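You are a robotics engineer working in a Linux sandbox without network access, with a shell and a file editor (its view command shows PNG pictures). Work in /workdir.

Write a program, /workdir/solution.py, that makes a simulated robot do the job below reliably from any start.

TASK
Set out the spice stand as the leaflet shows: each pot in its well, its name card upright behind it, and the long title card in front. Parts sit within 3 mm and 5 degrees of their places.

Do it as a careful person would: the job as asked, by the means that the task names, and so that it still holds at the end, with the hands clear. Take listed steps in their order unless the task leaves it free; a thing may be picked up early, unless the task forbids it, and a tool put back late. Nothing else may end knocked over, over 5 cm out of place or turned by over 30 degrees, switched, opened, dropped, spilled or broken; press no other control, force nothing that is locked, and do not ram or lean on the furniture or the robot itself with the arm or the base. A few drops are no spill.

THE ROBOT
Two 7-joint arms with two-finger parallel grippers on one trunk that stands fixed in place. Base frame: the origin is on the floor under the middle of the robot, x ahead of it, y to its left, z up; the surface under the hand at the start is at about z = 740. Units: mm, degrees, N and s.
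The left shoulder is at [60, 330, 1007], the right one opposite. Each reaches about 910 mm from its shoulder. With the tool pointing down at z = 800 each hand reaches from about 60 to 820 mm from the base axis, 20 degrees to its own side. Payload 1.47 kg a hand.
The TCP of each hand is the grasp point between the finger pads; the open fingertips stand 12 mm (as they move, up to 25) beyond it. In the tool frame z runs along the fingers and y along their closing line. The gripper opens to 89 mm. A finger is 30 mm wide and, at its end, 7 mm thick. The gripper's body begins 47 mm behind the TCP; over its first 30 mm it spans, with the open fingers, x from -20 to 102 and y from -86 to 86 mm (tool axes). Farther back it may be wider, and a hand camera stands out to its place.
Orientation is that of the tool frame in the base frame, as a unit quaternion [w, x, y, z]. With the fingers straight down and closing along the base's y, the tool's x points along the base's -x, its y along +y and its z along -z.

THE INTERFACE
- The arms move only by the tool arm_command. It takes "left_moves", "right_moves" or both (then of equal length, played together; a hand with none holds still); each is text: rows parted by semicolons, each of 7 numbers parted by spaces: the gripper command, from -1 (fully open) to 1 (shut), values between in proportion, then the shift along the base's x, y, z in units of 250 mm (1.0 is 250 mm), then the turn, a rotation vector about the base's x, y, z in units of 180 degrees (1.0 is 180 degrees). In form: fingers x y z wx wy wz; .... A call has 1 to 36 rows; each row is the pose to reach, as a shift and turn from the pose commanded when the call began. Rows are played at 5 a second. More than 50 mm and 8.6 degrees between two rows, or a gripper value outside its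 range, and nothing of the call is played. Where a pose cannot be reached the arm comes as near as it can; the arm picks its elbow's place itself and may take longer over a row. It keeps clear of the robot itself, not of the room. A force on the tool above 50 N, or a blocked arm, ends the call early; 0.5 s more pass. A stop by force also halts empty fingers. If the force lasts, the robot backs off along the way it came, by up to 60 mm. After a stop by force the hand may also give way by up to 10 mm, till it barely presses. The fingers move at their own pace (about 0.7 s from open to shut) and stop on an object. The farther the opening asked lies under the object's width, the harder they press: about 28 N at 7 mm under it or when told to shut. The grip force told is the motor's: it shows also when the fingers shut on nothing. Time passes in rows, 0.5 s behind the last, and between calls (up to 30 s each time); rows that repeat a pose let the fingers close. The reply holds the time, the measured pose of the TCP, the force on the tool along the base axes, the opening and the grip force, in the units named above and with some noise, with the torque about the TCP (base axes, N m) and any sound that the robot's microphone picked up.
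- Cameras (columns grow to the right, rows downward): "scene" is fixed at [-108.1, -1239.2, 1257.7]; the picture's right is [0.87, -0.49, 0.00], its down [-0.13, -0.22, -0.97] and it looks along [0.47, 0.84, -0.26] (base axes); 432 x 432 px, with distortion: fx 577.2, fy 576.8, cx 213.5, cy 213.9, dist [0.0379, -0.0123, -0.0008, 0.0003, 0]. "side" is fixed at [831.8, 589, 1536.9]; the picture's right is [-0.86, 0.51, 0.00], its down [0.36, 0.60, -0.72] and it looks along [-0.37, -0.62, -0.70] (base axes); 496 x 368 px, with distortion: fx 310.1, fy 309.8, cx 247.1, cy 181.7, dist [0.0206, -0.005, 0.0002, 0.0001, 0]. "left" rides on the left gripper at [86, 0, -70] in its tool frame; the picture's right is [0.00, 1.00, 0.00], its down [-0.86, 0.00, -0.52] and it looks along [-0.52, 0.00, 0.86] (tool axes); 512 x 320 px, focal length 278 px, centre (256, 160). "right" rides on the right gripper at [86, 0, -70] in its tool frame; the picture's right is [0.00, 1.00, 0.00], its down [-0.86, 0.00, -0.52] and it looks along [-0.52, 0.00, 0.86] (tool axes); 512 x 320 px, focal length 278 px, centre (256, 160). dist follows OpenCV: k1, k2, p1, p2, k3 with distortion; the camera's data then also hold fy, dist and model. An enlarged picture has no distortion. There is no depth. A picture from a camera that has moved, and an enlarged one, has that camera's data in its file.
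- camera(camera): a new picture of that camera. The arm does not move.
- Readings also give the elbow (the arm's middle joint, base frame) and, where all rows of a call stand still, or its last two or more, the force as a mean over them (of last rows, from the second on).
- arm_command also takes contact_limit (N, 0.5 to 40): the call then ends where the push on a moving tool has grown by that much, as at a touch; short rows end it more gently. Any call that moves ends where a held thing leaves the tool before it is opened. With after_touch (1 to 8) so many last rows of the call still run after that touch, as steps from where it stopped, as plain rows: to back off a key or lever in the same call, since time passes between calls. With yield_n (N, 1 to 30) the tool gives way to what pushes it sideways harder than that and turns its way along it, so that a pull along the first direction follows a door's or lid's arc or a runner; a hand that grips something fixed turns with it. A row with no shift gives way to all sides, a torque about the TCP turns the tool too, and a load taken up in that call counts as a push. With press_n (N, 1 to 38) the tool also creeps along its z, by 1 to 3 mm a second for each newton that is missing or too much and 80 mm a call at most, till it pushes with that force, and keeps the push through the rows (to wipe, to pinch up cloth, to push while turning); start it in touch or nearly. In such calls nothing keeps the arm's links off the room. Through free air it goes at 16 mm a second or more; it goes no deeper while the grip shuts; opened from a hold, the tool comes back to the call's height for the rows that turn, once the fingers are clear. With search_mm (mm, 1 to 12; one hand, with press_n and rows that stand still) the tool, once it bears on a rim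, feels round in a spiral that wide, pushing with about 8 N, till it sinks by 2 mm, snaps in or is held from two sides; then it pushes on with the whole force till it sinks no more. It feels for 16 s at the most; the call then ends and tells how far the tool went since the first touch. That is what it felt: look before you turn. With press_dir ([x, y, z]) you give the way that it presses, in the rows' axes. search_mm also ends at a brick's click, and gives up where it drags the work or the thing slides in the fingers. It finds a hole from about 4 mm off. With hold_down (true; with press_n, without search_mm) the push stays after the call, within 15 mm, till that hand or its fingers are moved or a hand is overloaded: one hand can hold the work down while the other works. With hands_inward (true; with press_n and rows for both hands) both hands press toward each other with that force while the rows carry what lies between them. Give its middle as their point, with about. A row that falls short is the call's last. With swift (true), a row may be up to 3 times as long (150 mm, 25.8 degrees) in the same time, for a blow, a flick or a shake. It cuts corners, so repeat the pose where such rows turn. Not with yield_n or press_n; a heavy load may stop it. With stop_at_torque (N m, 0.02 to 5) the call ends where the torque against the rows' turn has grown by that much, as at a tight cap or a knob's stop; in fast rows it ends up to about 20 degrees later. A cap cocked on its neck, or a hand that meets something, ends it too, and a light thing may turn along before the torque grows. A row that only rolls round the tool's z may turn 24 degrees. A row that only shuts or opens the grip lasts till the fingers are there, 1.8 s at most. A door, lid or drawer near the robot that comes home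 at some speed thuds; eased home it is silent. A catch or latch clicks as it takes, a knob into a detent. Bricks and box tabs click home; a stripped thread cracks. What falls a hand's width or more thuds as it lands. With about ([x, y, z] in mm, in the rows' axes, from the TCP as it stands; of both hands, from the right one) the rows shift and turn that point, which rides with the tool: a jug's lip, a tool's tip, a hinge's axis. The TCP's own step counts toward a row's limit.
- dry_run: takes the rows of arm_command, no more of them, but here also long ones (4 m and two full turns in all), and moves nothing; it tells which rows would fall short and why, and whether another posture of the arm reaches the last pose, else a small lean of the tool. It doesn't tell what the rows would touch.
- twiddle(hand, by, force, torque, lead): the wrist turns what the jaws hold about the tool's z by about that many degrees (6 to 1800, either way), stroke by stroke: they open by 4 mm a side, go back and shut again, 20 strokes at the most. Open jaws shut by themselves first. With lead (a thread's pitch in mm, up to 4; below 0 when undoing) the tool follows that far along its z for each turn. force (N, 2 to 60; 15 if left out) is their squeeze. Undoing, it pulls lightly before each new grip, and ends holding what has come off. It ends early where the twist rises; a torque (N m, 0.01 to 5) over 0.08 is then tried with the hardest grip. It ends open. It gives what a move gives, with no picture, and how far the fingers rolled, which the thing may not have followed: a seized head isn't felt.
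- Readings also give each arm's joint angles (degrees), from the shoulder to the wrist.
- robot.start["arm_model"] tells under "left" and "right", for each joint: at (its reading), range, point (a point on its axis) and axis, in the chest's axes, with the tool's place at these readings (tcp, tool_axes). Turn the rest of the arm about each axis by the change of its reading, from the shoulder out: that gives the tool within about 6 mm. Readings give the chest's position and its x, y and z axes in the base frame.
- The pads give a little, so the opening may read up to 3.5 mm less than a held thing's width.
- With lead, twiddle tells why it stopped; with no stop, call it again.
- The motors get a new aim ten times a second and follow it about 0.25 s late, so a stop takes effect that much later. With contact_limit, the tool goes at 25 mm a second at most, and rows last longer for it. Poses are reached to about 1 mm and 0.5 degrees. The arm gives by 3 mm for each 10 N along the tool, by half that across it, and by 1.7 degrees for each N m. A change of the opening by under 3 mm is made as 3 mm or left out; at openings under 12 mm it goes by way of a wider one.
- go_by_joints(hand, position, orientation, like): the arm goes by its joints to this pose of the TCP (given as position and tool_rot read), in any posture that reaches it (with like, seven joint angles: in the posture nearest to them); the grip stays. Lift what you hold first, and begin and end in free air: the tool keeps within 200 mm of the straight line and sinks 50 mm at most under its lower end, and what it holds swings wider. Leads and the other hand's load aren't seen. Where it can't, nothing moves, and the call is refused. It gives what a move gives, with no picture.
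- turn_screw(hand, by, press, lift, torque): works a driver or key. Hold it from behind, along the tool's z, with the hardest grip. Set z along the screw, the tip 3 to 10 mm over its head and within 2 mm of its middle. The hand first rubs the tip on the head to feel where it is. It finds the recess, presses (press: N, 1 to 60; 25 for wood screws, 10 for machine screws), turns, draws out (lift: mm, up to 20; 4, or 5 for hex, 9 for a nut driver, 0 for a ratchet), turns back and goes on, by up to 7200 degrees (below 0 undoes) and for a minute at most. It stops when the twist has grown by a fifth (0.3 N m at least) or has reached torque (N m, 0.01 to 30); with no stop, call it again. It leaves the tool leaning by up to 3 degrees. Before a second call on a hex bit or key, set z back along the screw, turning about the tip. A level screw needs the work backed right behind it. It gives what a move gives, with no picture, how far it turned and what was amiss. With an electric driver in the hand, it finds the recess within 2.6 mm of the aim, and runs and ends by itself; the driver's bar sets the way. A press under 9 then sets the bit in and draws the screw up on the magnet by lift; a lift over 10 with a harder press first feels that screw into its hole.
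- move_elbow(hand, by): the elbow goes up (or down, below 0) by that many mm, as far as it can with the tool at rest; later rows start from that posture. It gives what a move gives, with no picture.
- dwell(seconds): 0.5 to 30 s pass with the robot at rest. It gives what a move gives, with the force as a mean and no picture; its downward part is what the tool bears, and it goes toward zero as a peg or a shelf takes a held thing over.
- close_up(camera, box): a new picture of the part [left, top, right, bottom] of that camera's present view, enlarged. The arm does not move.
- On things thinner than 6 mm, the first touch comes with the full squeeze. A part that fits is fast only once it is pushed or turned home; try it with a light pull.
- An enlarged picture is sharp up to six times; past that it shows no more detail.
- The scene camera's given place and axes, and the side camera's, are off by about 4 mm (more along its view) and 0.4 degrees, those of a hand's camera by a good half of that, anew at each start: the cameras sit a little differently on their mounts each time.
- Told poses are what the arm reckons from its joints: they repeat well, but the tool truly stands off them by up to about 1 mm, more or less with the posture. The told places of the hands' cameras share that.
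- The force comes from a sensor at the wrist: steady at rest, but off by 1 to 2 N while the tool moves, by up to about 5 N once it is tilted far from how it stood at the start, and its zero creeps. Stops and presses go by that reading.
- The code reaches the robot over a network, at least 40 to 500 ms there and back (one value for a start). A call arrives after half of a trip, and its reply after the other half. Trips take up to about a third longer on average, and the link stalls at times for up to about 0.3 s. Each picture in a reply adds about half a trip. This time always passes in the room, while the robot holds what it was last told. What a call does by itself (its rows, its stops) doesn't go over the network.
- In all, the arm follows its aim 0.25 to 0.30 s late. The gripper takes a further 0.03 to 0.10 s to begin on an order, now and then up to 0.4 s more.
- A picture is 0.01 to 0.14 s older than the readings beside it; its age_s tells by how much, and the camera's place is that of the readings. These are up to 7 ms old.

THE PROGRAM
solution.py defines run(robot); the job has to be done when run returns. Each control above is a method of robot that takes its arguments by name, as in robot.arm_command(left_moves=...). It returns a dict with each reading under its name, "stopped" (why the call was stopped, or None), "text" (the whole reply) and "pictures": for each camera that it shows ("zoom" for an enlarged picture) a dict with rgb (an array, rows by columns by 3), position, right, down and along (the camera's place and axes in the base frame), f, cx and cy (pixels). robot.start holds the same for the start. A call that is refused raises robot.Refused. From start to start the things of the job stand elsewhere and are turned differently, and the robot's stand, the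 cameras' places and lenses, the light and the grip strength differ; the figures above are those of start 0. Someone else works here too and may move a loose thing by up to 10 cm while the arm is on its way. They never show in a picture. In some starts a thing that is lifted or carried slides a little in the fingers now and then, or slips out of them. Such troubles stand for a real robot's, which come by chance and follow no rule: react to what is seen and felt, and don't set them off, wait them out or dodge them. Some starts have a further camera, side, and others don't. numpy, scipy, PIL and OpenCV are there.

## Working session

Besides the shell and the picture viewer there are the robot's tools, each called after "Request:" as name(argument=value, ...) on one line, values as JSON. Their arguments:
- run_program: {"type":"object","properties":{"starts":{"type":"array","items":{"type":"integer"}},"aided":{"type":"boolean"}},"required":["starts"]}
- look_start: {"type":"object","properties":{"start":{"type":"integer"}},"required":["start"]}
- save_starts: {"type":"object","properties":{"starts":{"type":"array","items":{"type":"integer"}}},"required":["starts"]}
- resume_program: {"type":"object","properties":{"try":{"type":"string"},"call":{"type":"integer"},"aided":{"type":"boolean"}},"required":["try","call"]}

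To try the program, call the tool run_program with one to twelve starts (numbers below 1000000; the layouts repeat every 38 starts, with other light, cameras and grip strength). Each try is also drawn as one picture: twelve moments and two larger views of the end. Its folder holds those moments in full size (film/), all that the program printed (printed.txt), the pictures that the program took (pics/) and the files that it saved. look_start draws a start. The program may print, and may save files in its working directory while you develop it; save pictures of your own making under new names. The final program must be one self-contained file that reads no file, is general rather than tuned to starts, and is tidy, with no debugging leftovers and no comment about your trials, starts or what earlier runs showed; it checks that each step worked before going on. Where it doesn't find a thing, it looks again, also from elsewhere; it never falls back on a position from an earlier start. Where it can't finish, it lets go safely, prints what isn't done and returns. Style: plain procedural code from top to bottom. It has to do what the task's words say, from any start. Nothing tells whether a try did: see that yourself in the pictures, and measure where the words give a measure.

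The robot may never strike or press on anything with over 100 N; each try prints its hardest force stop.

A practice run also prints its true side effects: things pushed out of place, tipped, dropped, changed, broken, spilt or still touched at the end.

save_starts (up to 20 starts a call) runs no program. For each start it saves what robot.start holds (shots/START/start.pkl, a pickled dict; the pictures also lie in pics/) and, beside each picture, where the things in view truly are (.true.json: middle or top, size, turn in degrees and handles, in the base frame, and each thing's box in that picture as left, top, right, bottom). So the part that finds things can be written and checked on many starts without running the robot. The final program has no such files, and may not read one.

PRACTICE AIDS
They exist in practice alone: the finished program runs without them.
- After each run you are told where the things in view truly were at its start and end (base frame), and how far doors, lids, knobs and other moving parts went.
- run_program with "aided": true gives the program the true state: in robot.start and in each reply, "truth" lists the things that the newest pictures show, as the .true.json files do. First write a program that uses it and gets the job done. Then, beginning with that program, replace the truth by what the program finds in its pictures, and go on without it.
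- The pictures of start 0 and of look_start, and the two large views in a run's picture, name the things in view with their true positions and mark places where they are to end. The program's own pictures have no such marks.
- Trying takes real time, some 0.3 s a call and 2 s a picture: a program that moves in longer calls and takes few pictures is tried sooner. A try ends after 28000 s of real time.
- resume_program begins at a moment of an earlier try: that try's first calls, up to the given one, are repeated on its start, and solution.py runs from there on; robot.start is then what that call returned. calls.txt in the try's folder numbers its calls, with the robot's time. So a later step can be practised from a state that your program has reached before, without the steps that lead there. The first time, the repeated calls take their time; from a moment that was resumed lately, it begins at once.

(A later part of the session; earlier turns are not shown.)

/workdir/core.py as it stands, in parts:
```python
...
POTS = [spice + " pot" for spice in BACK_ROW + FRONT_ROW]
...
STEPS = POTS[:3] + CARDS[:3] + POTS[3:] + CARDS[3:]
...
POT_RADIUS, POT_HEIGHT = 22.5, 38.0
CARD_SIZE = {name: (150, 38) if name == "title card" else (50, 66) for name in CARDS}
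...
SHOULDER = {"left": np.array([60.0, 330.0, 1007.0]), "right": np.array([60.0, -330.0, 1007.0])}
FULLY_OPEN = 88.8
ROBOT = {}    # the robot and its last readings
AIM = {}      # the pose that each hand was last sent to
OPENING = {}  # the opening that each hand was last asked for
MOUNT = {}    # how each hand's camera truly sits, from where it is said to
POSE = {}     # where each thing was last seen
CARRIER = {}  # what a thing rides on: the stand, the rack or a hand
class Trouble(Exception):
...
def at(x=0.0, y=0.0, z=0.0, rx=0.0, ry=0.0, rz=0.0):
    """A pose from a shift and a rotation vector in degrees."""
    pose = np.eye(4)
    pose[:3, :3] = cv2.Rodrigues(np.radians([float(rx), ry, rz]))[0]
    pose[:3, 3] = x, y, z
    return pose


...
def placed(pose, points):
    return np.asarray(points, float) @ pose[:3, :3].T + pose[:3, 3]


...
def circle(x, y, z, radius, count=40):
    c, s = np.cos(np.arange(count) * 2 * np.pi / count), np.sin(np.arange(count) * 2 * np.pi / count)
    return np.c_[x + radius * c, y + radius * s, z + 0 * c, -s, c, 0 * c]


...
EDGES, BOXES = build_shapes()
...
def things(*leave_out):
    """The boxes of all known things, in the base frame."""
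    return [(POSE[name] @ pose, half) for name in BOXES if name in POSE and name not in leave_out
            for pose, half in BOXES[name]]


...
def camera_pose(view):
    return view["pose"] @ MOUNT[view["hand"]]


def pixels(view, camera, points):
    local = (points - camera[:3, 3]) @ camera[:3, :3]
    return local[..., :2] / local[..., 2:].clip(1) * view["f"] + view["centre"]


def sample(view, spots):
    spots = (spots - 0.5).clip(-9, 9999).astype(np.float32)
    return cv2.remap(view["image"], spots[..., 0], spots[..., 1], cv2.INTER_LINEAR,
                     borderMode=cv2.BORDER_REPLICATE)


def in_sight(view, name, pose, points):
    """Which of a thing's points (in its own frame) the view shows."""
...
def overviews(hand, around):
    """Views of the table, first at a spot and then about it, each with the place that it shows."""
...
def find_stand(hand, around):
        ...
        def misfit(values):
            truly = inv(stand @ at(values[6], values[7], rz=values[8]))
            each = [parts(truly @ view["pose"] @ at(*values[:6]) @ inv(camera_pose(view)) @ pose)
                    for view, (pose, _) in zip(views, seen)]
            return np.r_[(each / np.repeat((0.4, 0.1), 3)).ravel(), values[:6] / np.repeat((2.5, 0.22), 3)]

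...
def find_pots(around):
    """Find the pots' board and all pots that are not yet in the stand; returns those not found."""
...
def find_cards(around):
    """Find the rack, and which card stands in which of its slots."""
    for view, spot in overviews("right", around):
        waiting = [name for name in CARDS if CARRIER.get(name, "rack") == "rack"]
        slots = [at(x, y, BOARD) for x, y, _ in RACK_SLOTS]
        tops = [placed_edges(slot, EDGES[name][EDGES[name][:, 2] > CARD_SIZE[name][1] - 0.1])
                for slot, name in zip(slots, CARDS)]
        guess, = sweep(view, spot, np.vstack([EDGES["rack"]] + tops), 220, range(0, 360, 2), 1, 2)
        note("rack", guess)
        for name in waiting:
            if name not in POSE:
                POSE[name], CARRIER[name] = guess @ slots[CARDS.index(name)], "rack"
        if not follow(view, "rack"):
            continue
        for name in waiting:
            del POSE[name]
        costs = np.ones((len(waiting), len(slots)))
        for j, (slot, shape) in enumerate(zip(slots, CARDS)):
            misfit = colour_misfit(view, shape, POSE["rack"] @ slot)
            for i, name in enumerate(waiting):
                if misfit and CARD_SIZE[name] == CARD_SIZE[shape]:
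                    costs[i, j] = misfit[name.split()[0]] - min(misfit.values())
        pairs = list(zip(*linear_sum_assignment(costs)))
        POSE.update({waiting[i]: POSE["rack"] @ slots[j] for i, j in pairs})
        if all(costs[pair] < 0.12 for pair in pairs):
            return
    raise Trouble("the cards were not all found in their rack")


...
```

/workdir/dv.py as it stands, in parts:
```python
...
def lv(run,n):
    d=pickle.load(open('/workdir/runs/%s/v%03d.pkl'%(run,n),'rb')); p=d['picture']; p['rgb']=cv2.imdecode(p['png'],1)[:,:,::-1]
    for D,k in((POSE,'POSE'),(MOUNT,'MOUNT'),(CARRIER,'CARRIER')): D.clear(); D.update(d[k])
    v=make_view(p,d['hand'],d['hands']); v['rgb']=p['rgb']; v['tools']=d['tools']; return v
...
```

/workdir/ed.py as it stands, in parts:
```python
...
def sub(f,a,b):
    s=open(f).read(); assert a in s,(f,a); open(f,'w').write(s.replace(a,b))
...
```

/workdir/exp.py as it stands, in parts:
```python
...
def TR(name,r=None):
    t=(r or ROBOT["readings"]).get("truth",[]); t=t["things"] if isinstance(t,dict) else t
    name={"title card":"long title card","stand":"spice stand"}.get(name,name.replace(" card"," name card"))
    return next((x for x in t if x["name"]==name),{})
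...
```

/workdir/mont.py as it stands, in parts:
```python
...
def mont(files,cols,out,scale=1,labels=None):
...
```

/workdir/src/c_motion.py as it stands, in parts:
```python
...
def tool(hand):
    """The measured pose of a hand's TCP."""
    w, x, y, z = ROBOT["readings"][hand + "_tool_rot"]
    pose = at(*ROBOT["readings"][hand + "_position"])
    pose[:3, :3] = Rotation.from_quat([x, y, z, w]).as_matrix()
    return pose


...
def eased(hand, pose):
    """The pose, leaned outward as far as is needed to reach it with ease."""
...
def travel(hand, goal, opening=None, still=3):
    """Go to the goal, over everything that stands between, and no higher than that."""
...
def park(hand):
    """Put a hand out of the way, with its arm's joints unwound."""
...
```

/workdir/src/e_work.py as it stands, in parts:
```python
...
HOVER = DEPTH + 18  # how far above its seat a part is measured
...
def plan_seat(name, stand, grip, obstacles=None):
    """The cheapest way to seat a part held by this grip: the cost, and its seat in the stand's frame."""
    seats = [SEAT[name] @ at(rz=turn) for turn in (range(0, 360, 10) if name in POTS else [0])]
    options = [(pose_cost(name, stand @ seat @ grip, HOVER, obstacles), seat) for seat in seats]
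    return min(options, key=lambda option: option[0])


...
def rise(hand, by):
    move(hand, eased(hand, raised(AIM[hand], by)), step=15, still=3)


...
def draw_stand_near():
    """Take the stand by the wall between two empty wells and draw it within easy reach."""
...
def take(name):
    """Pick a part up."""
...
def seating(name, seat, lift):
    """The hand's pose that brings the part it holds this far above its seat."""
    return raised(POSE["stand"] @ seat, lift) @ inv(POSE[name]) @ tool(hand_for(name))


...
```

View /workdir/v/a.png

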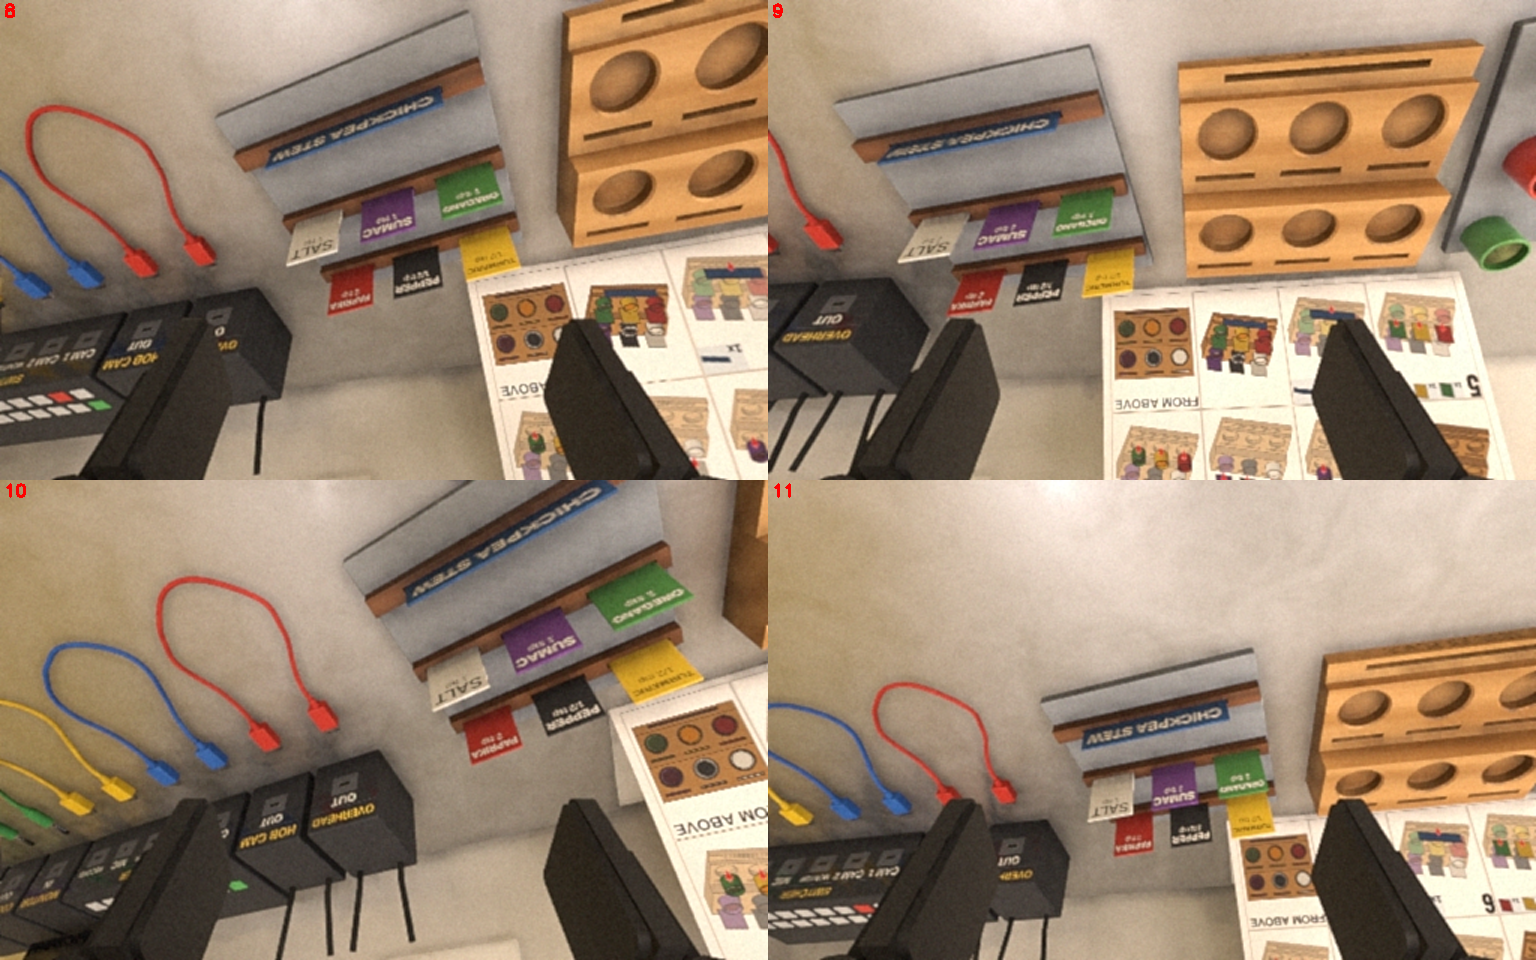

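```bash
cd /workdir && ls runs | tr '\n' ' '; for r in runs/*; do if [ -f $r/v008.pkl ]; then echo -n "$r "; fi; done; cat ed.py; cat mont.py; cat tools_truth.py | head -30; cat t6.py
```

```text
002_start1 004_start0 005_start0 006_start0 007_start0 008_start0 009_start1 009_start9 010_start17 010_start20 010_start22 010_start24 010_start31 010_start36 010_start5 010_start8 011_start0 012_start0 012_start41 013_start0 013_start1 014_start1 014_start17 014_start20 014_start31 014_start5 014_start8 015_start20 016_start20 017_start20 018_start20 019_start20 020_start20 021_start20 022_start20 023_start1 023_start17 023_start31 023_start36 023_start7 023_start8 024_start1 024_start11 024_start31 024_start32 024_start33 024_start36 024_start6 024_start9 runs/011_start0 runs/013_start0 runs/013_start1 runs/014_start1 runs/014_start17 runs/014_start20 runs/014_start31 runs/014_start5 runs/014_start8 runs/019_start20 runs/020_start20 runs/023_start1 runs/023_start17 runs/023_start31 runs/023_start36 runs/023_start7 runs/023_start8 runs/024_start1 runs/024_start11 runs/024_start31 runs/024_start32 runs/024_start33 runs/024_start36 runs/024_start6 runs/024_start9 import re
def sub(f,a,b):
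    s=open(f).read(); assert a in s,(f,a); open(f,'w').write(s.replace(a,b))
def subdef(f,name,new):
    s=open(f).read(); i=s.index('def %s('%name); m=re.search(r'\n\n\n(?=\S)',s[i:]); j=i+m.start() if m else len(s.rstrip('\n'))
    open(f,'w').write(s[:i]+new.strip('\n')+s[j:] if new else s[:i]+s[j+3:])
A,B,C,D,W,Z=['src/'+n+'.py' for n in('a_model','b_vision','c_motion','d_find','e_work','z_dev')]
import sys,cv2,numpy as np
def mont(files,cols,out,scale=1,labels=None):
    ims=[cv2.imread(f) if isinstance(f,str) else f for f in files]
    h=max(i.shape[0] for i in ims);w=max(i.shape[1] for i in ims)
    rows=(len(ims)+cols-1)//cols
    M=np.zeros((rows*h,cols*w,3),np.uint8)
    for k,i in enumerate(ims):
        i=i.copy()
        if labels: cv2.putText(i,str(labels[k]),(4,16),0,0.55,(0,0,255),2)
        M[k//cols*h:k//cols*h+i.shape[0],k%cols*w:k%cols*w+i.shape[1]]=i
    if scale!=1: M=cv2.resize(M,None,fx=scale,fy=scale,interpolation=cv2.INTER_CUBIC if scale>1 else cv2.INTER_AREA)
    cv2.imwrite(out,M)
if __name__=='__main__':
    mont(sys.argv[4:],int(sys.argv[2]),sys.argv[1],float(sys.argv[3]),[f.split('/')[-1] for f in sys.argv[4:]])
import json,glob,pickle,numpy as np
def truth(s):
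    T={}
    for f in glob.glob(f'/workdir/shots/{s}/pics/*.true.json'):
        for t in json.load(open(f))['things']: T[t['name']]=t
    return T
if __name__=='__main__':
  for s in range(38):
    T=truth(s); d=pickle.load(open(f'shots/{s}/start.pkl','rb'))
    print(s,list(d['pictures']),d['left_position'],d['right_position'])
    for n,t in T.items():
        if 'pot' in n and 'board' not in n or 'name card' in n: continue
        print('    ',n,t.get('centre'),t.get('size'),t.get('yaw'),t.get('foot_top_z'))
    print('    ',sorted(n.split()[0] for n in T if n.endswith('pot')), len([n for n in T if 'name card' in n]), {tuple(t['size']) for n,t in T.items() if n.endswith('pot') or 'name card' in n})
from dv import *
from tools_truth import truth
def setup(s):
    T=truth(s); POSE.clear(); CARRIER.clear()
    g=lambda n,z: at(T[n]['centre'][0],T[n]['centre'][1],z,rz=T[n]['yaw'])
    POSE['stand']=g('spice stand',740)
    for n in POTS: POSE[n]=g(n,752)
    for n in CARDS: POSE[n]=g('long title card' if n=='title card' else n.replace(' card',' name card'),752); CARRIER[n]='rack'
    POSE['rack']=POSE['title card']@at(0,80,-12)
    c=np.mean([POSE[n][:3,3] for n in POTS],0); POSE['pot board']=g('grey pot board',740) if 'grey pot board' in T else at(c[0],c[1],740,rz=T['paprika pot']['yaw'])
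    return T
if __name__=='__main__':
  for s in range(38):
    setup(s); st=POSE['stand']; inward=-near_face()[:3,0]; row=[]
    for d in (0,45,75,105):
        S=at(*d*inward)@st; worst=[]
        for n in STEPS:
            c,turn,grip=plan_take(n,S); _,seat=plan_seat(n,S,grip); h=hand_for(n)
            P=S@seat@grip
            worst.append((min(slack(h,P),slack(h,raised(P,20))),n[:4]+n[-4],int(np.degrees(np.arccos(-P[2,2])))))
        row.append('%4d %s %2d'%min(worst))
    print(s,parts(st)[[0,1,5]].round(),' | '.join(row))
```

```bash
cd /workdir && cat > t8.py <<'E'
from dv import *
import os
def col(view,name,pose,points):
    points = points[in_sight(view, name, pose, points)]
    if len(points) < 10: return None
    return np.median(sample(view, pixels(view, camera_pose(view), placed(pose, points))[None])[0], axis=0)
SP=np.array([(x,y,z) for x in (-104,-37,37,104) for y0,z in((-43,30),(42,56)) for y in y0+np.arange(-20,41,6)],float)
data=[]
for r in sorted(glob.glob('runs/02[34]*')+glob.glob('runs/01[34]*')):
    r=r[5:]; ns=sorted(int(f[-7:-4]) for f in glob.glob('runs/%s/v*.pkl'%r))
    for n in ns[:40]:
        try: v=lv(r,n)
        except Exception as e: continue
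        if 'stand' not in POSE: continue
        if v['f']>300: continue
        s=col(v,'stand',POSE['stand'],SP)
        if s is not None: data.append((r,n,v['hand'],'stand',s))
        for name in STEPS:
            if name not in POSE or CARRIER.get(name) in SHOULDER: continue
            if name in POTS: points = np.vstack([circle(0, 0, POT_HEIGHT, 20.7), circle(0, 0, 28, POT_RADIUS)])[:, :3]
            else: points = np.vstack([EDGES[name][:, :3] * (k, 1, k) + (0, 0, (1 - k) * 0.6 * CARD_SIZE[name][1]) for k in (0.88, 0.7)])
            c=col(v,name,POSE[name],points)
            if c is not None: data.append((r,n,v['hand'],name,c))
pickle.dump(data,open('cols.pkl','wb'))
import collections
G=collections.defaultdict(list)
for r,n,h,name,c in data: G[r,h,name].append(c)
for r in sorted({d[0] for d in data}):
    for h in SHOULDER:
        row=[]
        for name in ['stand','salt pot','pepper pot','salt card','pepper card']:
            if G[r,h,name]: c=np.median(G[r,h,name],0); row.append('%s %.2f %5.2f %5.2f'%(name[:2]+name[-3:-2],c.mean(),c[0]-c[1],c[2]-c[1]))
        print(r,h[0],' | '.join(row))
E
python3 t8.py
```

```text
013_start0 l sta 5.03  0.26 -0.41 | sap 5.35  0.03 -0.07 | pep 4.49  0.09 -0.14 | saa 4.79  0.11 -0.14 | pea 4.14  0.04 -0.06
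013_start0 r sta 5.14  0.27 -0.39 | sap 5.40  0.06 -0.10 | pep 4.57  0.10 -0.09 | saa 4.98  0.11 -0.15 | pea 4.22  0.12 -0.07
013_start1 l sta 4.90  0.22 -0.33 | sap 5.26  0.01 -0.06 | pep 4.22  0.04 -0.02 | saa 4.49  0.06 -0.12 | pea 3.72  0.01 -0.04
013_start1 r sta 4.95  0.28 -0.37 | sap 5.12  0.04 -0.07 | pep 4.27  0.07 -0.13 | saa 5.25  0.04 -0.09 | pea 4.06  0.04 -0.07
014_start1 l sta 4.90  0.22 -0.34 | sap 5.26  0.01 -0.06 | pep 4.39  0.05 -0.06 | saa 4.61  0.06 -0.11 | pea 3.81  0.04 -0.06
014_start1 r sta 4.99  0.25 -0.39 | sap 5.21  0.04 -0.07 | pep 4.36  0.11 -0.15 | saa 4.92  0.05 -0.11 | pea 4.21  0.09 -0.16
014_start17 l sta 5.06  0.26 -0.35 | sap 5.34  0.04 -0.05 | pep 4.64  0.22 -0.16 | saa 5.19  0.05 -0.05 | pea 4.15  0.04 -0.02
014_start17 r sta 5.11  0.25 -0.34 | sap 5.39  0.03 -0.04 | pep 4.60  0.08 -0.09 | saa 4.84  0.13 -0.18 | pea 4.11  0.04 -0.04
014_start20 l sta 4.93  0.29 -0.41 | sap 5.31  0.07 -0.09 | pep 4.44  0.06 -0.17 | pea 3.69  0.13 -0.16
014_start20 r sta 4.91  0.30 -0.44 | sap 5.22  0.07 -0.11 | pep 4.33  0.11 -0.14 | saa 4.84  0.13 -0.19 | pea 3.95  0.18 -0.11
014_start31 l sta 4.97  0.23 -0.34 | sap 5.34 -0.00 -0.05 | pep 4.49  0.01 -0.03 | saa 4.65  0.04 -0.09 | pea 4.03  0.01 -0.03
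014_start31 r sta 5.05  0.23 -0.36 | sap 5.22  0.01 -0.04 | pep 4.40 -0.00 -0.15 | saa 5.38  0.02 -0.06 | pea 4.27  0.06 -0.04
014_start5 l sta 4.94  0.30 -0.35 | sap 5.36  0.08 -0.07 | pep 4.48  0.11 -0.11 | saa 4.98  0.12 -0.12 | pea 3.87  0.10 -0.11
014_start5 r sta 5.03  0.30 -0.34 | sap 5.37  0.08 -0.07 | pep 4.57  0.11 -0.09 | saa 4.62  0.20 -0.12 | pea 4.14  0.09 -0.03
014_start8 l sta 5.05  0.24 -0.33 | sap 5.34  0.04 -0.05 | pep 4.52  0.07 -0.10 | saa 4.67  0.08 -0.09 | pea 3.87  0.04 -0.05
014_start8 r sta 5.15  0.25 -0.32 | sap 5.33  0.02 -0.03 | pep 4.53  0.03 -0.04 | saa 4.86  0.08 -0.10 | pea 4.20  0.03 -0.02
023_start1 l sta 4.91  0.22 -0.34 | sap 5.26  0.01 -0.06 | pep 4.45  0.05 -0.08 | saa 4.61  0.06 -0.11 | pea 3.79  0.04 -0.06
023_start1 r sta 4.97  0.25 -0.38 | sap 5.46  0.03 -0.06 | pep 4.43  0.22 -0.10 | saa 5.05  0.06 -0.12 | pea 4.12  0.07 -0.07
023_start17 l sta 4.94  0.27 -0.33 | sap 5.35  0.05 -0.06 | pep 4.54  0.11 -0.08 | saa 4.63  0.10 -0.15 | pea 3.87  0.08 -0.09
023_start17 r sta 5.11  0.25 -0.35 | sap 5.37  0.04 -0.05 | pep 4.60  0.07 -0.12 | saa 5.18  0.08 -0.14 | pea 4.41  0.08 -0.08
023_start31 l sta 5.02  0.22 -0.35 | sap 5.37  0.04 -0.04 | pep 4.54  0.02 -0.07 | saa 5.13  0.02 -0.08 | pea 4.26  0.00 -0.01
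023_start31 r sta 5.04  0.23 -0.35 | sap 5.34  0.02 -0.06 | pep 4.52  0.12 -0.06 | saa 5.11  0.04 -0.09 | pea 4.26  0.03 -0.07
023_start36 l sta 4.98  0.26 -0.35 | sap 5.36  0.06 -0.07 | pep 4.45  0.04 -0.02 | saa 5.01  0.06 -0.07 | pea 4.14  0.10 -0.01
023_start36 r sta 5.02  0.21 -0.34 | sap 5.02 -0.00  0.01 | pep 4.35  0.01  0.01
023_start7 l sta 4.91  0.31 -0.35 | sap 5.17  0.09 -0.06 | pep 4.38  0.08 -0.04 | saa 4.98  0.09 -0.07 | pea 4.20  0.10 -0.06
023_start7 r sta 5.00  0.23 -0.31 | sap 5.29  0.02 -0.01 | pep 4.35  0.08 -0.07 | saa 4.79  0.05 -0.06 | pea 4.16  0.01  0.01
023_start8 l sta 4.96  0.25 -0.31 | sap 5.25  0.05 -0.03 | pep 4.43  0.08 -0.06 | saa 4.62  0.07 -0.09 | pea 3.80  0.05 -0.03
023_start8 r sta 5.14  0.25 -0.34 | sap 5.47  0.02 -0.05 | pep 4.57  0.11 -0.10 | saa 5.20  0.06 -0.09 | pea 4.31  0.07 -0.08
024_start1 l sta 4.90  0.23 -0.34 | sap 5.27  0.00 -0.06 | pep 4.42  0.01 -0.08 | saa 4.56  0.06 -0.11 | pea 3.86  0.03 -0.05
024_start1 r sta 4.99  0.24 -0.38 | sap 5.44  0.03 -0.06 | pep 4.38  0.13 -0.10 | saa 4.98  0.07 -0.12 | pea 4.16  0.09 -0.10
024_start11 l sta 5.01  0.24 -0.36 | sap 5.37  0.03 -0.08 | pep 4.55  0.04 -0.10 | saa 4.77  0.09 -0.11 | pea 3.91  0.03 -0.05
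024_start11 r sta 5.04  0.27 -0.36 | sap 5.27  0.08 -0.09 | pep 4.54  0.15 -0.10 | saa 5.04  0.10 -0.12 | pea 4.21  0.11 -0.07
024_start31 l sta 4.98  0.23 -0.36 | sap 5.41  0.01 -0.04 | pep 4.50  0.01 -0.02 | saa 4.95  0.03 -0.08 | pea 3.93  0.01 -0.03
024_start31 r sta 5.06  0.23 -0.35 | sap 5.40  0.02 -0.06 | pep 4.48  0.08 -0.11 | saa 5.01  0.09 -0.16 | pea 4.10  0.06 -0.06
024_start32 l sta 5.02  0.29 -0.38 | sap 5.35  0.07 -0.07 | pep 4.46  0.10 -0.14 | saa 4.82  0.12 -0.12 | pea 3.90  0.10 -0.08
024_start32 r sta 5.07  0.26 -0.37 | sap 5.40  0.03 -0.05 | pep 4.72  0.10 -0.04 | saa 5.17  0.06 -0.11 | pea 4.31  0.08 -0.09
024_start33 l sta 5.09  0.26 -0.41
024_start33 r sta 5.15  0.31 -0.45 | sap 5.20  0.09 -0.09 | pep 4.73  0.07 -0.06 | saa 5.14  0.11 -0.16 | pea 4.24  0.10 -0.08
024_start36 l sta 4.92  0.28 -0.36 | sap 5.33  0.05 -0.06 | pep 4.50  0.07 -0.03 | saa 5.10  0.07 -0.07 | pea 4.07  0.04 -0.04
024_start36 r sta 5.01  0.22 -0.33 | sap 5.33  0.00 -0.03 | pep 4.47  0.09 -0.13 | saa 5.11  0.03 -0.06 | pea 4.29  0.08 -0.04
024_start6 l sta 4.94  0.26 -0.40 | sap 5.26  0.05 -0.10 | pep 4.51  0.09 -0.21 | saa 4.57  0.13 -0.14 | pea 3.77  0.08 -0.10
024_start6 r sta 5.15  0.25 -0.36 | sap 5.57  0.02 -0.05 | pep 4.81  0.05 -0.06 | saa 5.31  0.05 -0.08 | pea 4.34  0.06 -0.06
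024_start9 l sta 4.97  0.29 -0.39 | sap 5.30  0.06 -0.07 | pep 4.54  0.14 -0.17 | saa 5.30  0.09 -0.10 | pea 4.24  0.10 -0.08
024_start9 r sta 5.01  0.28 -0.32 | sap 5.37  0.06 -0.02 | pep 4.50  0.15 -0.08 | saa 5.15  0.11 -0.08 | pea 4.24  0.08 -0.04
```

```bash
cd /workdir && cat exp.py && cat shots/1/pics/000_scene.true.json | head -c 1800; python3 - <<'E'
from mont import mont
mont(['shots/1/pics/000_scene.png','start0/pics/000_side.png'],2,'v/a.png',1.6)
E
```

```text
"""python3 exp.py RUN VIEW tail.py : solution.py = core + saved state + tail"""
import sys,pickle,glob,numpy as np
run,n,tail=sys.argv[1:4]
d=pickle.load(open('runs/%s/v%03d.pkl'%(run,int(n)),'rb'))
s=''.join(open(f).read() for f in sorted(glob.glob('src/[a-e]_*.py')))
if 'dev' in sys.argv: s+=open('src/z_dev.py').read()
s+='\nnp.set_printoptions(precision=2, suppress=True, linewidth=200)\ndef restore(robot):\n    ROBOT.update(robot=robot, readings=robot.start, drawn=np.zeros(2))\n'
s+='    POSE.update({k:np.array(v) for k,v in %r.items()})\n'%{k:v.tolist() for k,v in d['POSE'].items()}
s+='    MOUNT.update({k:np.array(v) for k,v in %r.items()})\n    CARRIER.update(%r)\n'%({k:v.tolist() for k,v in d['MOUNT'].items()},d['CARRIER'])
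s+='''    for h in SHOULDER:
        AIM[h]=tool(h); OPENING[h]=width(h) if not load(h) else 30 if h=="left" else 0
def TR(name,r=None):
    t=(r or ROBOT["readings"]).get("truth",[]); t=t["things"] if isinstance(t,dict) else t
    name={"title card":"long title card","stand":"spice stand"}.get(name,name.replace(" card"," name card"))
    return next((x for x in t if x["name"]==name),{})
'''
s+=open(tail).read()
if 'dev' in sys.argv: s+="""
_x=run
def run(robot):
    import sys
    out=sys.stdout; sys.stdout=open("log.txt","w")
    try: _x(robot)
    except Exception: print(_tb.format_exc()[-600:])
    finally:
        sys.stdout.close(); sys.stdout=out
        print("".join(l for l in open("log.txt") if not l.lstrip()[:1].isdigit()))
"""
open('solution.py','w').write(s)
{"time_s": 0.0, "things": [{"name": "spice stand", "centre": [682.0, 75.0, 768.0], "size": [222.0, 192.0, 56.0], "yaw": -91.0, "tilt": 0, "foot_top_z": [740.0, 796.0], "box": [127, 217, 255, 305]}, {"name": "paprika pot", "centre": [698.0, 262.0, 771.0], "size": [45.0, 45.0, 38.0], "yaw": -89.0, "tilt": 0, "foot_top_z": [752.0, 790.0], "box": [139, 286, 165, 318]}, {"name": "paprika name card", "centre": [770.0, -283.0, 785.0], "size": [50.0, 2.0, 66.0], "yaw": -86.0, "tilt": 0, "foot_top_z": [752.0, 818.0], "box": [205, 169, 210, 195]}, {"name": "turmeric pot", "centre": [616.0, 342.0, 771.0], "size": [45.0, 45.0, 38.0], "yaw": -89.0, "tilt": 0, "foot_top_z": [752.0, 790.0], "box": [166, 319, 195, 355]}, {"name": "turmeric name card", "centre": [761.0, -140.0, 785.0], "size": [50.0, 2.0, 66.0], "yaw": -86.0, "tilt": 0, "foot_top_z": [752.0, 818.0], "box": [189, 188, 197, 218]}, {"name": "oregano pot", "centre": [781.0, 257.0, 771.0], "size": [45.0, 45.0, 38.0], "yaw": -99.0, "tilt": 0, "foot_top_z": [752.0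, 790.0], "box": [96, 278, 123, 309]}, {"name": "oregano name card", "centre": [681.0, -145.0, 785.0], "size": [50.0, 2.0, 66.0], "yaw": -86.0, "tilt": 0, "foot_top_z": [752.0, 818.0], "box": [223, 191, 229, 221]}, {"name": "salt pot", "centre": [696.0, 344.0, 771.0], "size": [45.0, 45.0, 38.0], "yaw": -89.0, "tilt": 0, "foot_top_z": [752.0, 790.0], "box": [118, 311, 148, 347]}, {"name": "salt name card", "centre": [690.0, -289.0, 785.0], "size": [50.0, 2.0, 66.0], "yaw": -86.0, "tilt": 0, "foot_top_z": [752.0, 818.0], "box": [236, 171, 241, 198]}, {"name": "pepper pot", "centre": [618.0, 261.0, 771.0], "size": [45.0, 45.0, 38.0], "yaw": -89.0, "tilt": 0, "foot_top_z": [752.0, 790.0], "box": [183, 293, 209, 326]}, {"name": "pepper name card", "centre": [766.0, -212.0,
```

View /workdir/v/a.png

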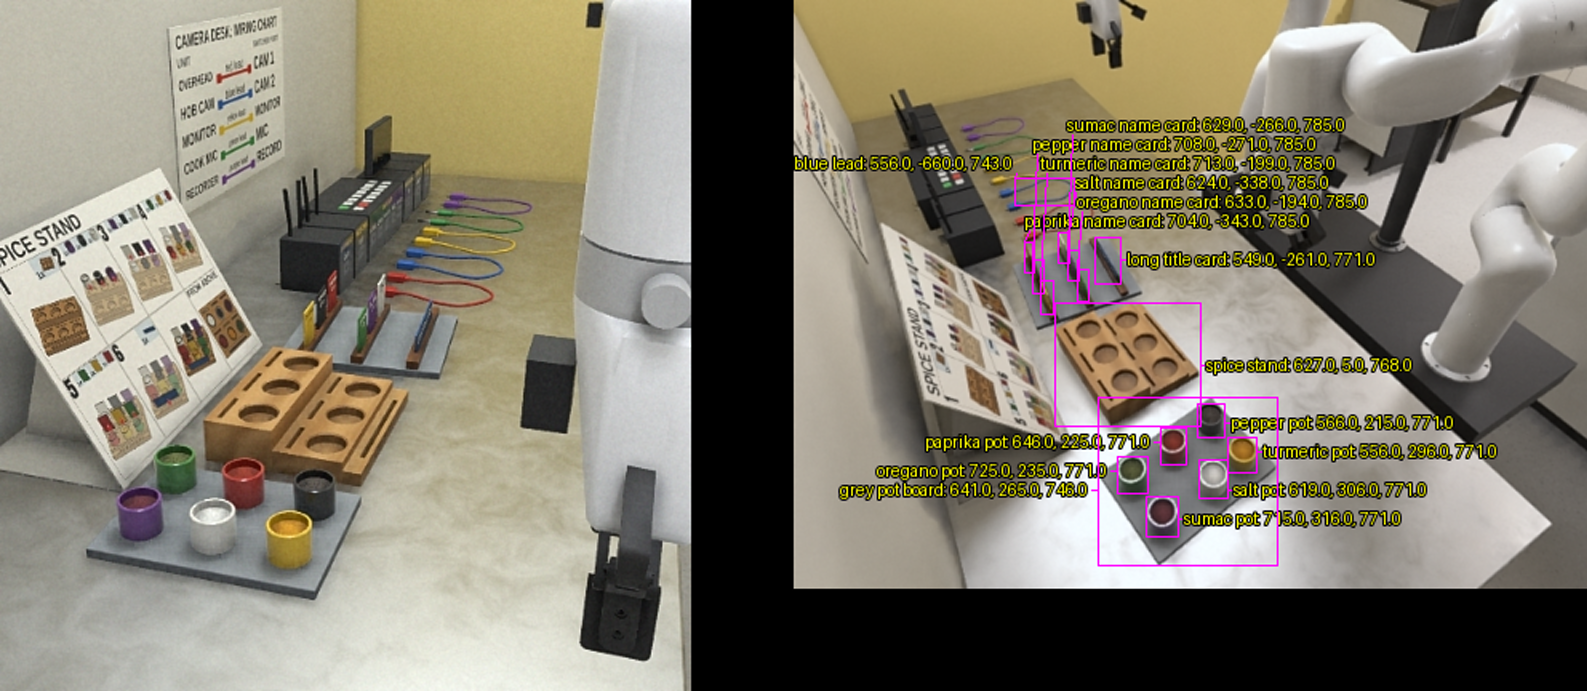

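```bash
cd /workdir && cat > e7.py <<'E'
from ed import *
sub(D,'''                    costs[i, j] = misfit[name.split()[0]] - min(misfit.values())
        pairs''','''                    costs[i, j] = 0 if name == "title card" else misfit[name.split()[0]] - min(misfit.values())
        pairs''')
E
python3 e7.py && cat > x4.py <<'E'

import random
def run(robot):
    ROBOT.update(robot=robot, readings=robot.start)
    for hand in SHOULDER:
        AIM[hand], OPENING[hand], MOUNT[hand] = tool(hand), FULLY_OPEN, at()
    for hand in SHOULDER: park(hand)
    find_stand("left",(650,20)); x,y=POSE["stand"][:2,3]
    find_pots((x,y+245)); draw_stand_near()
    rnd=random.Random(int(x*7+y))
    for name in POTS:
        try:
            take(name)
        except Trouble as t:
            print(name,"take",t); continue
        _, seat = plan_seat(name, POSE["stand"], inv(POSE[name]) @ tool("left"), things(name))
        real=robot.arm_command; st={"n":0}
        class P:
            Refused=robot.Refused
            def __getattr__(s,k): return getattr(robot,k)
            def arm_command(s,**k):
                st["n"]+=1
                rows=k["left_moves"].split(";")
                if st["n"]==2:
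                    i=rnd.randrange(1,max(2,len(rows)-2)); st["i"]=(i,len(rows))
                    rows=[r if j<i else "-0.3 "+r.split(" ",1)[1] for j,r in enumerate(rows)]
                    st["p"]=(POSE[name][:3,3]+250*np.array(rows[i].split()[1:4],float)).round()
                return real(left_moves=";".join(rows))
        ROBOT["robot"]=P()
        try: travel("left", eased("left", seating(name, seat, HOVER)))
        except Trouble as t: pass
        ROBOT["robot"]=robot; OPENING["left"]=60
        CARRIER.pop(name,None); POSE.pop(name,None)
        rise("left",60)
        r=robot.dwell(seconds=4); t=TR(name,r) or TR(name,robot.camera(camera="left")) or TR(name,robot.camera(camera="scene"))
        print(name,st.get("i"),st.get("p"),"->",t.get("centre"),"tilt",t.get("tilt"),"in stand",placed(inv(POSE["stand"]),t["centre"]).round() if t else "")
        if t: POSE[name]=at(*t["centre"])@at(z=-19); CARRIER[name]="x"
    for v,_ in overviews("left",POSE["stand"][:2,3]+(0,120)): break
E
python3 exp.py 024_start1 1 x4.py && echo ok
```

```text
ok
```

Request:
run_program(starts=[1,31,9,6,32], aided=true)

```text
start 1: the program ran to its end; ended at 172 s after 77 calls; force stops 0; side effects: none; picture: runs/025_start1/film.png
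truly, at the start (base frame, mm): spice stand middle [682.0, 75.0, 768.0], turned -91.0 degrees; paprika pot middle [698.0, 262.0, 771.0], turned -89.0 degrees; paprika name card middle [770.0, -283.0, 785.0], turned -86.0 degrees; turmeric pot middle [616.0, 342.0, 771.0], turned -89.0 degrees; turmeric name card middle [761.0, -140.0, 785.0], turned -86.0 degrees; oregano pot middle [781.0, 257.0, 771.0], turned -99.0 degrees; oregano name card middle [681.0, -145.0, 785.0], turned -86.0 degrees; salt pot middle [696.0, 344.0, 771.0], turned -89.0 degrees; salt name card middle [690.0, -289.0, 785.0], turned -86.0 degrees; pepper pot middle [618.0, 261.0, 771.0], turned -89.0 degrees; pepper name card middle [766.0, -212.0, 785.0], turned -86.0 degrees; sumac pot middle [776.0, 345.0, 771.0], turned -89.0 degrees; sumac name card middle [686.0, -217.0, 785.0], turned -86.0 degrees; long title card middle [606.0, -222.0, 771.0], turned -86.0 degrees; blue lead middle [606.0, -610.0, 743.0]; red lead middle [606.0, -460.0, 743.0]
truly, at the end (base frame, mm): spice stand middle [682.0, 75.0, 768.0], turned -91.0 degrees; paprika pot middle [640.0, 152.0, 785.0], turned -21.0 degrees; paprika name card middle [770.0, -283.0, 785.0], turned -86.0 degrees; turmeric pot middle [623.0, 289.0, 771.0], turned -90.0 degrees; turmeric name card middle [761.0, -140.0, 785.0], turned -86.0 degrees; oregano pot middle [732.0, 232.0, 774.0], turned -166.0 degrees; oregano name card middle [681.0, -145.0, 785.0], turned -86.0 degrees; salt pot middle [738.0, 311.0, 774.0], turned -5.0 degrees; salt name card middle [690.0, -289.0, 785.0], turned -86.0 degrees; pepper pot middle [642.0, 210.0, 770.0], turned -101.0 degrees; pepper name card middle [766.0, -212.0, 785.0], turned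 -86.0 degrees; sumac pot middle [734.0, 37.0, 818.0], turned -178.0 degrees; sumac name card middle [686.0, -217.0, 785.0], turned -86.0 degrees; long title card middle [606.0, -222.0, 771.0], turned -86.0 degrees; red lead middle [606.0, -460.0, 743.0]; blue lead middle [606.0, -610.0, 743.0]
salt pot (1, 12) [706. 301. 799.] -> [739.0, 310.0, 774.0] tilt 90 in stand [-238.   52.   34.]
pepper pot (2, 12) [657. 198. 804.] -> [643.0, 210.0, 770.0] tilt 21 in stand [-137.  -43.   30.]
sumac pot (11, 18) [736.  70. 812.] -> [734.0, 37.0, 818.0] tilt 90 in stand [35. 50. 78.]
paprika pot (3, 6) [663. 185. 800.] -> [640.0, 152.0, 785.0] tilt 38 in stand [-79. -46.  45.]
turmeric pot (2, 11) [625. 270. 815.] -> [623.0, 289.0, 771.0] tilt 0 in stand [-216.  -64.   31.]
oregano pot (2, 11) [723. 175. 810.] -> [732.0, 232.0, 774.0] tilt 89 in stand [-160.   46.   34.]

start 31: the program ran to its end; ended at 173 s after 75 calls; force stops 0; side effects: none; picture: runs/025_start31/film.png
truly, at the start (base frame, mm): spice stand middle [685.0, -76.0, 768.0], turned -92.0 degrees; paprika pot middle [682.0, 118.0, 771.0], turned -89.0 degrees; paprika name card middle [737.0, -428.0, 785.0], turned -101.0 degrees; turmeric pot middle [600.0, 198.0, 771.0], turned -89.0 degrees; turmeric name card middle [765.0, -287.0, 785.0], turned -101.0 degrees; oregano pot middle [762.0, 120.0, 771.0], turned -89.0 degrees; oregano name card middle [687.0, -272.0, 785.0], turned -101.0 degrees; salt pot middle [680.0, 200.0, 771.0], turned -89.0 degrees; salt name card middle [658.0, -413.0, 785.0], turned -101.0 degrees; pepper pot middle [602.0, 116.0, 771.0], turned -89.0 degrees; pepper name card middle [751.0, -358.0, 785.0], turned -101.0 degrees; sumac pot middle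 [751.0, 190.0, 771.0], turned 47.0 degrees; sumac name card middle [673.0, -342.0, 785.0], turned -101.0 degrees; long title card middle [594.0, -326.0, 771.0], turned -101.0 degrees; grey pot board middle [681.0, 159.0, 746.0], turned -89.0 degrees
truly, at the end (base frame, mm): spice stand middle [599.0, -66.0, 768.0], turned -91.0 degrees; paprika pot middle [395.0, 159.0, 763.0], turned 176.0 degrees; paprika name card middle [737.0, -428.0, 785.0], turned -101.0 degrees; turmeric pot middle [573.0, 42.0, 789.0], turned -97.0 degrees; turmeric name card middle [765.0, -287.0, 785.0], turned -101.0 degrees; oregano pot middle [812.0, 37.0, 763.0], turned -177.0 degrees; oregano name card middle [687.0, -272.0, 785.0], turned -101.0 degrees; salt pot middle [646.0, 34.0, 815.0], turned -95.0 degrees; salt name card middle [658.0, -413.0, 785.0], turned -101.0 degrees; pepper pot middle [611.0, 77.0, 771.0], turned -108.0 degrees; pepper name card middle [751.0, -358.0, 785.0], turned -101.0 degrees; sumac pot middle [748.0, 191.0, 771.0], turned 41.0 degrees; sumac name card middle [673.0, -342.0, 785.0], turned -101.0 degrees; long title card middle [594.0, -326.0, 771.0], turned -101.0 degrees; red lead middle [606.0, -610.0, 743.0]; grey card board middle [673.0, -342.0, 752.0], turned -101.0 degrees
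salt pot (7, 11) [640.   9. 814.] -> [646.0, 34.0, 815.0] tilt 0 in stand [-99.  47.  75.]
pepper pot (1, 8) [610.  72. 847.] -> [610.0, 77.0, 771.0] tilt 0 in stand [-142.   11.   31.]
sumac pot None None -> [748.0, 191.0, 771.0] tilt 0 in stand [-257.  148.   31.]
paprika pot (4, 7) [591.  40. 843.] -> [395.0, 159.0, 763.0] tilt 90 in stand [-222. -205.   23.]
turmeric pot (5, 11) [575.  55. 803.] -> [573.0, 42.0, 789.0] tilt 0 in stand [-106.  -26.   49.]
oregano pot (4, 14) [686.  27. 843.] -> [812.0, 37.0, 763.0] tilt 90 in stand [-103.  213.   23.]

start 9: the program crashed; ended at 17 s after 8 calls; force stops 0; side effects: none; picture: runs/025_start9/film.png
truly, at the start (base frame, mm): spice stand middle [619.0, -91.0, 768.0], turned -87.0 degrees; paprika pot middle [639.0, 100.0, 771.0], turned -86.0 degrees; paprika name card middle [684.0, -441.0, 785.0], turned -92.0 degrees; turmeric pot middle [553.0, 176.0, 771.0], turned -86.0 degrees; turmeric name card middle [688.0, -297.0, 785.0], turned -92.0 degrees; oregano pot middle [699.0, 125.0, 771.0], turned -73.0 degrees; oregano name card middle [608.0, -294.0, 785.0], turned -92.0 degrees; salt pot middle [633.0, 182.0, 771.0], turned -86.0 degrees; salt name card middle [604.0, -438.0, 785.0], turned -92.0 degrees; pepper pot middle [559.0, 95.0, 771.0], turned -86.0 degrees; pepper name card middle [686.0, -369.0, 785.0], turned -92.0 degrees; sumac pot middle [712.0, 188.0, 771.0], turned -86.0 degrees; sumac name card middle [606.0, -366.0, 785.0], turned -92.0 degrees; long title card middle [526.0, -364.0, 771.0], turned -92.0 degrees; grey pot board middle [636.0, 141.0, 746.0], turned -86.0 degrees; grey card board middle [606.0, -366.0, 752.0], turned -92.0 degrees
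truly, at the end (base frame, mm): spice stand middle [619.0, -91.0, 768.0], turned -87.0 degrees; paprika pot middle [639.0, 100.0, 771.0], turned -86.0 degrees; paprika name card middle [684.0, -441.0, 785.0], turned -92.0 degrees; turmeric pot middle [553.0, 176.0, 771.0], turned -86.0 degrees; turmeric name card middle [688.0, -297.0, 785.0], turned -92.0 degrees; oregano pot middle [699.0, 125.0, 771.0], turned -73.0 degrees; oregano name card middle [608.0, -294.0, 785.0], turned -92.0 degrees; salt pot middle [633.0, 182.0, 771.0], turned -86.0 degrees; salt name card middle [604.0, -438.0, 785.0], turned -92.0 degrees; pepper pot middle [559.0, 95.0, 771.0], turned -86.0 degrees; pepper name card middle [686.0, -369.0, 785.0], turned -92.0 degrees; sumac pot middle [712.0, 188.0, 771.0], turned -86.0 degrees; sumac name card middle [606.0, -366.0, 785.0], turned -92.0 degrees; long title card middle [526.0, -364.0, 771.0], turned -92.0 degrees; grey pot board middle [636.0, 141.0, 746.0], turned -86.0 degrees; grey card board middle [606.0, -366.0, 752.0], turned -92.0 degrees
Traceback (most recent call last):
  File "solution.py", line 1172, in run
    find_pots((x,y+245)); draw_stand_near()
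                          ~~~~~~~~~~~~~~~^^
  File "solution.py", line 823, in draw_stand_near
    stand_view(hand)
    ~~~~~~~~~~^^^^^^
  File "solution.py", line 802, in stand_view
    raise Trouble("the stand is not where it was")
<run_path>.Trouble: the stand is not where it was

start 6: the program ran to its end; ended at 169 s after 69 calls; force stops 0; side effects: none; picture: runs/025_start6/film.png
truly, at the start (base frame, mm): spice stand middle [652.0, 60.0, 768.0], turned -84.0 degrees; paprika pot middle [676.0, 275.0, 771.0], turned -151.0 degrees; paprika name card middle [772.0, -286.0, 785.0], turned -90.0 degrees; turmeric pot middle [604.0, 344.0, 771.0], turned -84.0 degrees; turmeric name card middle [772.0, -142.0, 785.0], turned -90.0 degrees; oregano pot middle [782.0, 278.0, 771.0], turned -164.0 degrees; oregano name card middle [692.0, -142.0, 785.0], turned -90.0 degrees; salt pot middle [683.0, 352.0, 771.0], turned -84.0 degrees; salt name card middle [692.0, -286.0, 785.0], turned -90.0 degrees; pepper pot middle [612.0, 262.0, 771.0], turned -84.0 degrees; pepper name card middle [772.0, -214.0, 785.0], turned -90.0 degrees; sumac pot middle [751.0, 352.0, 771.0], turned 161.0 degrees; sumac name card middle [692.0, -214.0, 785.0], turned -90.0 degrees; long title card middle [612.0, -214.0, 771.0], turned -90.0 degrees; blue lead middle [606.0, -610.0, 743.0]; yellow lead middle [606.0, -760.0, 743.0]
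truly, at the end (base frame, mm): spice stand middle [652.0, 60.0, 768.0], turned -84.0 degrees; paprika pot middle [732.0, 207.0, 759.0], turned -26.0 degrees; paprika name card middle [772.0, -286.0, 785.0], turned -90.0 degrees; turmeric pot middle [600.0, 125.0, 784.0], turned -54.0 degrees; turmeric name card middle [772.0, -142.0, 785.0], turned -90.0 degrees; oregano pot middle [725.0, 138.0, 815.0], turned 86.0 degrees; oregano name card middle [692.0, -142.0, 785.0], turned -90.0 degrees; salt pot middle [704.0, 334.0, 775.0], turned -12.0 degrees; salt name card middle [692.0, -286.0, 785.0], turned -90.0 degrees; pepper pot middle [627.0, 205.0, 766.0], turned -86.0 degrees; pepper name card middle [772.0, -214.0, 785.0], turned -90.0 degrees; sumac pot middle [745.0, 304.0, 771.0], turned 152.0 degrees; sumac name card middle [692.0, -214.0, 785.0], turned -90.0 degrees; long title card middle [612.0, -214.0, 771.0], turned -90.0 degrees; red lead middle [606.0, -460.0, 743.0]; blue lead middle [606.0, -610.0, 743.0]
salt pot (2, 12) [682. 277. 804.] -> [704.0, 334.0, 775.0] tilt 90 in stand [-269.   85.   35.]
pepper pot (2, 12) [638. 193. 807.] -> [628.0, 206.0, 766.0] tilt 27 in stand [-150.   -4.   26.]
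sumac pot (2, 18) [740. 277. 804.] -> [745.0, 304.0, 771.0] tilt 0 in stand [-235.  123.   31.]
paprika pot (3, 7) [630. 189. 807.] -> [732.0, 207.0, 759.0] tilt 180 in stand [-140.  100.   19.]
turmeric pot (8, 12) [604. 124. 795.] -> [600.0, 125.0, 784.0] tilt 64 in stand [-72. -41.  44.]
oregano pot (15, 30) [709. 151. 811.] -> [725.0, 138.0, 815.0] tilt 0 in stand [-72.  85.  75.]

start 32: the program ran to its end; ended at 168 s after 68 calls; force stops 0; side effects: none; picture: runs/025_start32/film.png
truly, at the start (base frame, mm): spice stand middle [646.0, 117.0, 768.0], turned -93.0 degrees; paprika pot middle [663.0, 305.0, 771.0], turned -84.0 degrees; paprika name card middle [759.0, -216.0, 785.0], turned -95.0 degrees; turmeric pot middle [575.0, 378.0, 771.0], turned -84.0 degrees; turmeric name card middle [773.0, -73.0, 785.0], turned -95.0 degrees; oregano pot middle [743.0, 313.0, 771.0], turned -84.0 degrees; oregano name card middle [693.0, -66.0, 785.0], turned -95.0 degrees; salt pot middle [655.0, 386.0, 771.0], turned -84.0 degrees; salt name card middle [680.0, -209.0, 785.0], turned -95.0 degrees; pepper pot middle [584.0, 296.0, 771.0], turned -84.0 degrees; pepper name card middle [766.0, -145.0, 785.0], turned -95.0 degrees; sumac pot middle [743.0, 399.0, 771.0], turned 39.0 degrees; sumac name card middle [686.0, -137.0, 785.0], turned -95.0 degrees; long title card middle [607.0, -130.0, 771.0], turned -95.0 degrees; blue lead middle [606.0, -560.0, 743.0]; red lead middle [606.0, -410.0, 743.0]
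truly, at the end (base frame, mm): spice stand middle [646.0, 117.0, 768.0], turned -93.0 degrees; paprika pot middle [649.0, 279.0, 771.0], turned -83.0 degrees; paprika name card middle [759.0, -216.0, 785.0], turned -95.0 degrees; turmeric pot middle [589.0, 281.0, 771.0], turned -91.0 degrees; turmeric name card middle [773.0, -73.0, 785.0], turned -95.0 degrees; oregano pot middle [698.0, 337.0, 771.0], turned 87.0 degrees; oregano name card middle [693.0, -66.0, 785.0], turned -95.0 degrees; salt pot middle [693.0, 188.0, 810.0], turned -101.0 degrees; salt name card middle [680.0, -209.0, 785.0], turned -95.0 degrees; pepper pot middle [628.0, 221.0, 789.0], turned -90.0 degrees; pepper name card middle [766.0, -145.0, 785.0], turned -95.0 degrees; sumac pot middle [739.0, 362.0, 771.0], turned 41.0 degrees; sumac name card middle [686.0, -137.0, 785.0], turned -95.0 degrees; long title card middle [607.0, -130.0, 771.0], turned -95.0 degrees; red lead middle [606.0, -410.0, 743.0]; blue lead middle [606.0, -560.0, 743.0]
salt pot (9, 12) [696. 191. 814.] -> [693.0, 188.0, 810.0] tilt 31 in stand [-70.  39.  70.]
pepper pot (2, 9) [622. 240. 839.] -> [628.0, 221.0, 789.0] tilt 0 in stand [-100.  -28.   49.]
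sumac pot (1, 15) [737. 357. 839.] -> [739.0, 362.0, 771.0] tilt 0 in stand [-246.   76.   31.]
paprika pot (1, 6) [646. 272. 818.] -> [653.0, 279.0, 771.0] tilt 0 in stand [-159.   -6.   31.]
turmeric pot (4, 11) [591. 264. 819.] -> [589.0, 281.0, 771.0] tilt 0 in stand [-157.  -70.   31.]
oregano pot (3, 13) [701. 236. 839.] -> [698.0, 337.0, 771.0] tilt 180 in stand [-219.   36.   31.]
```

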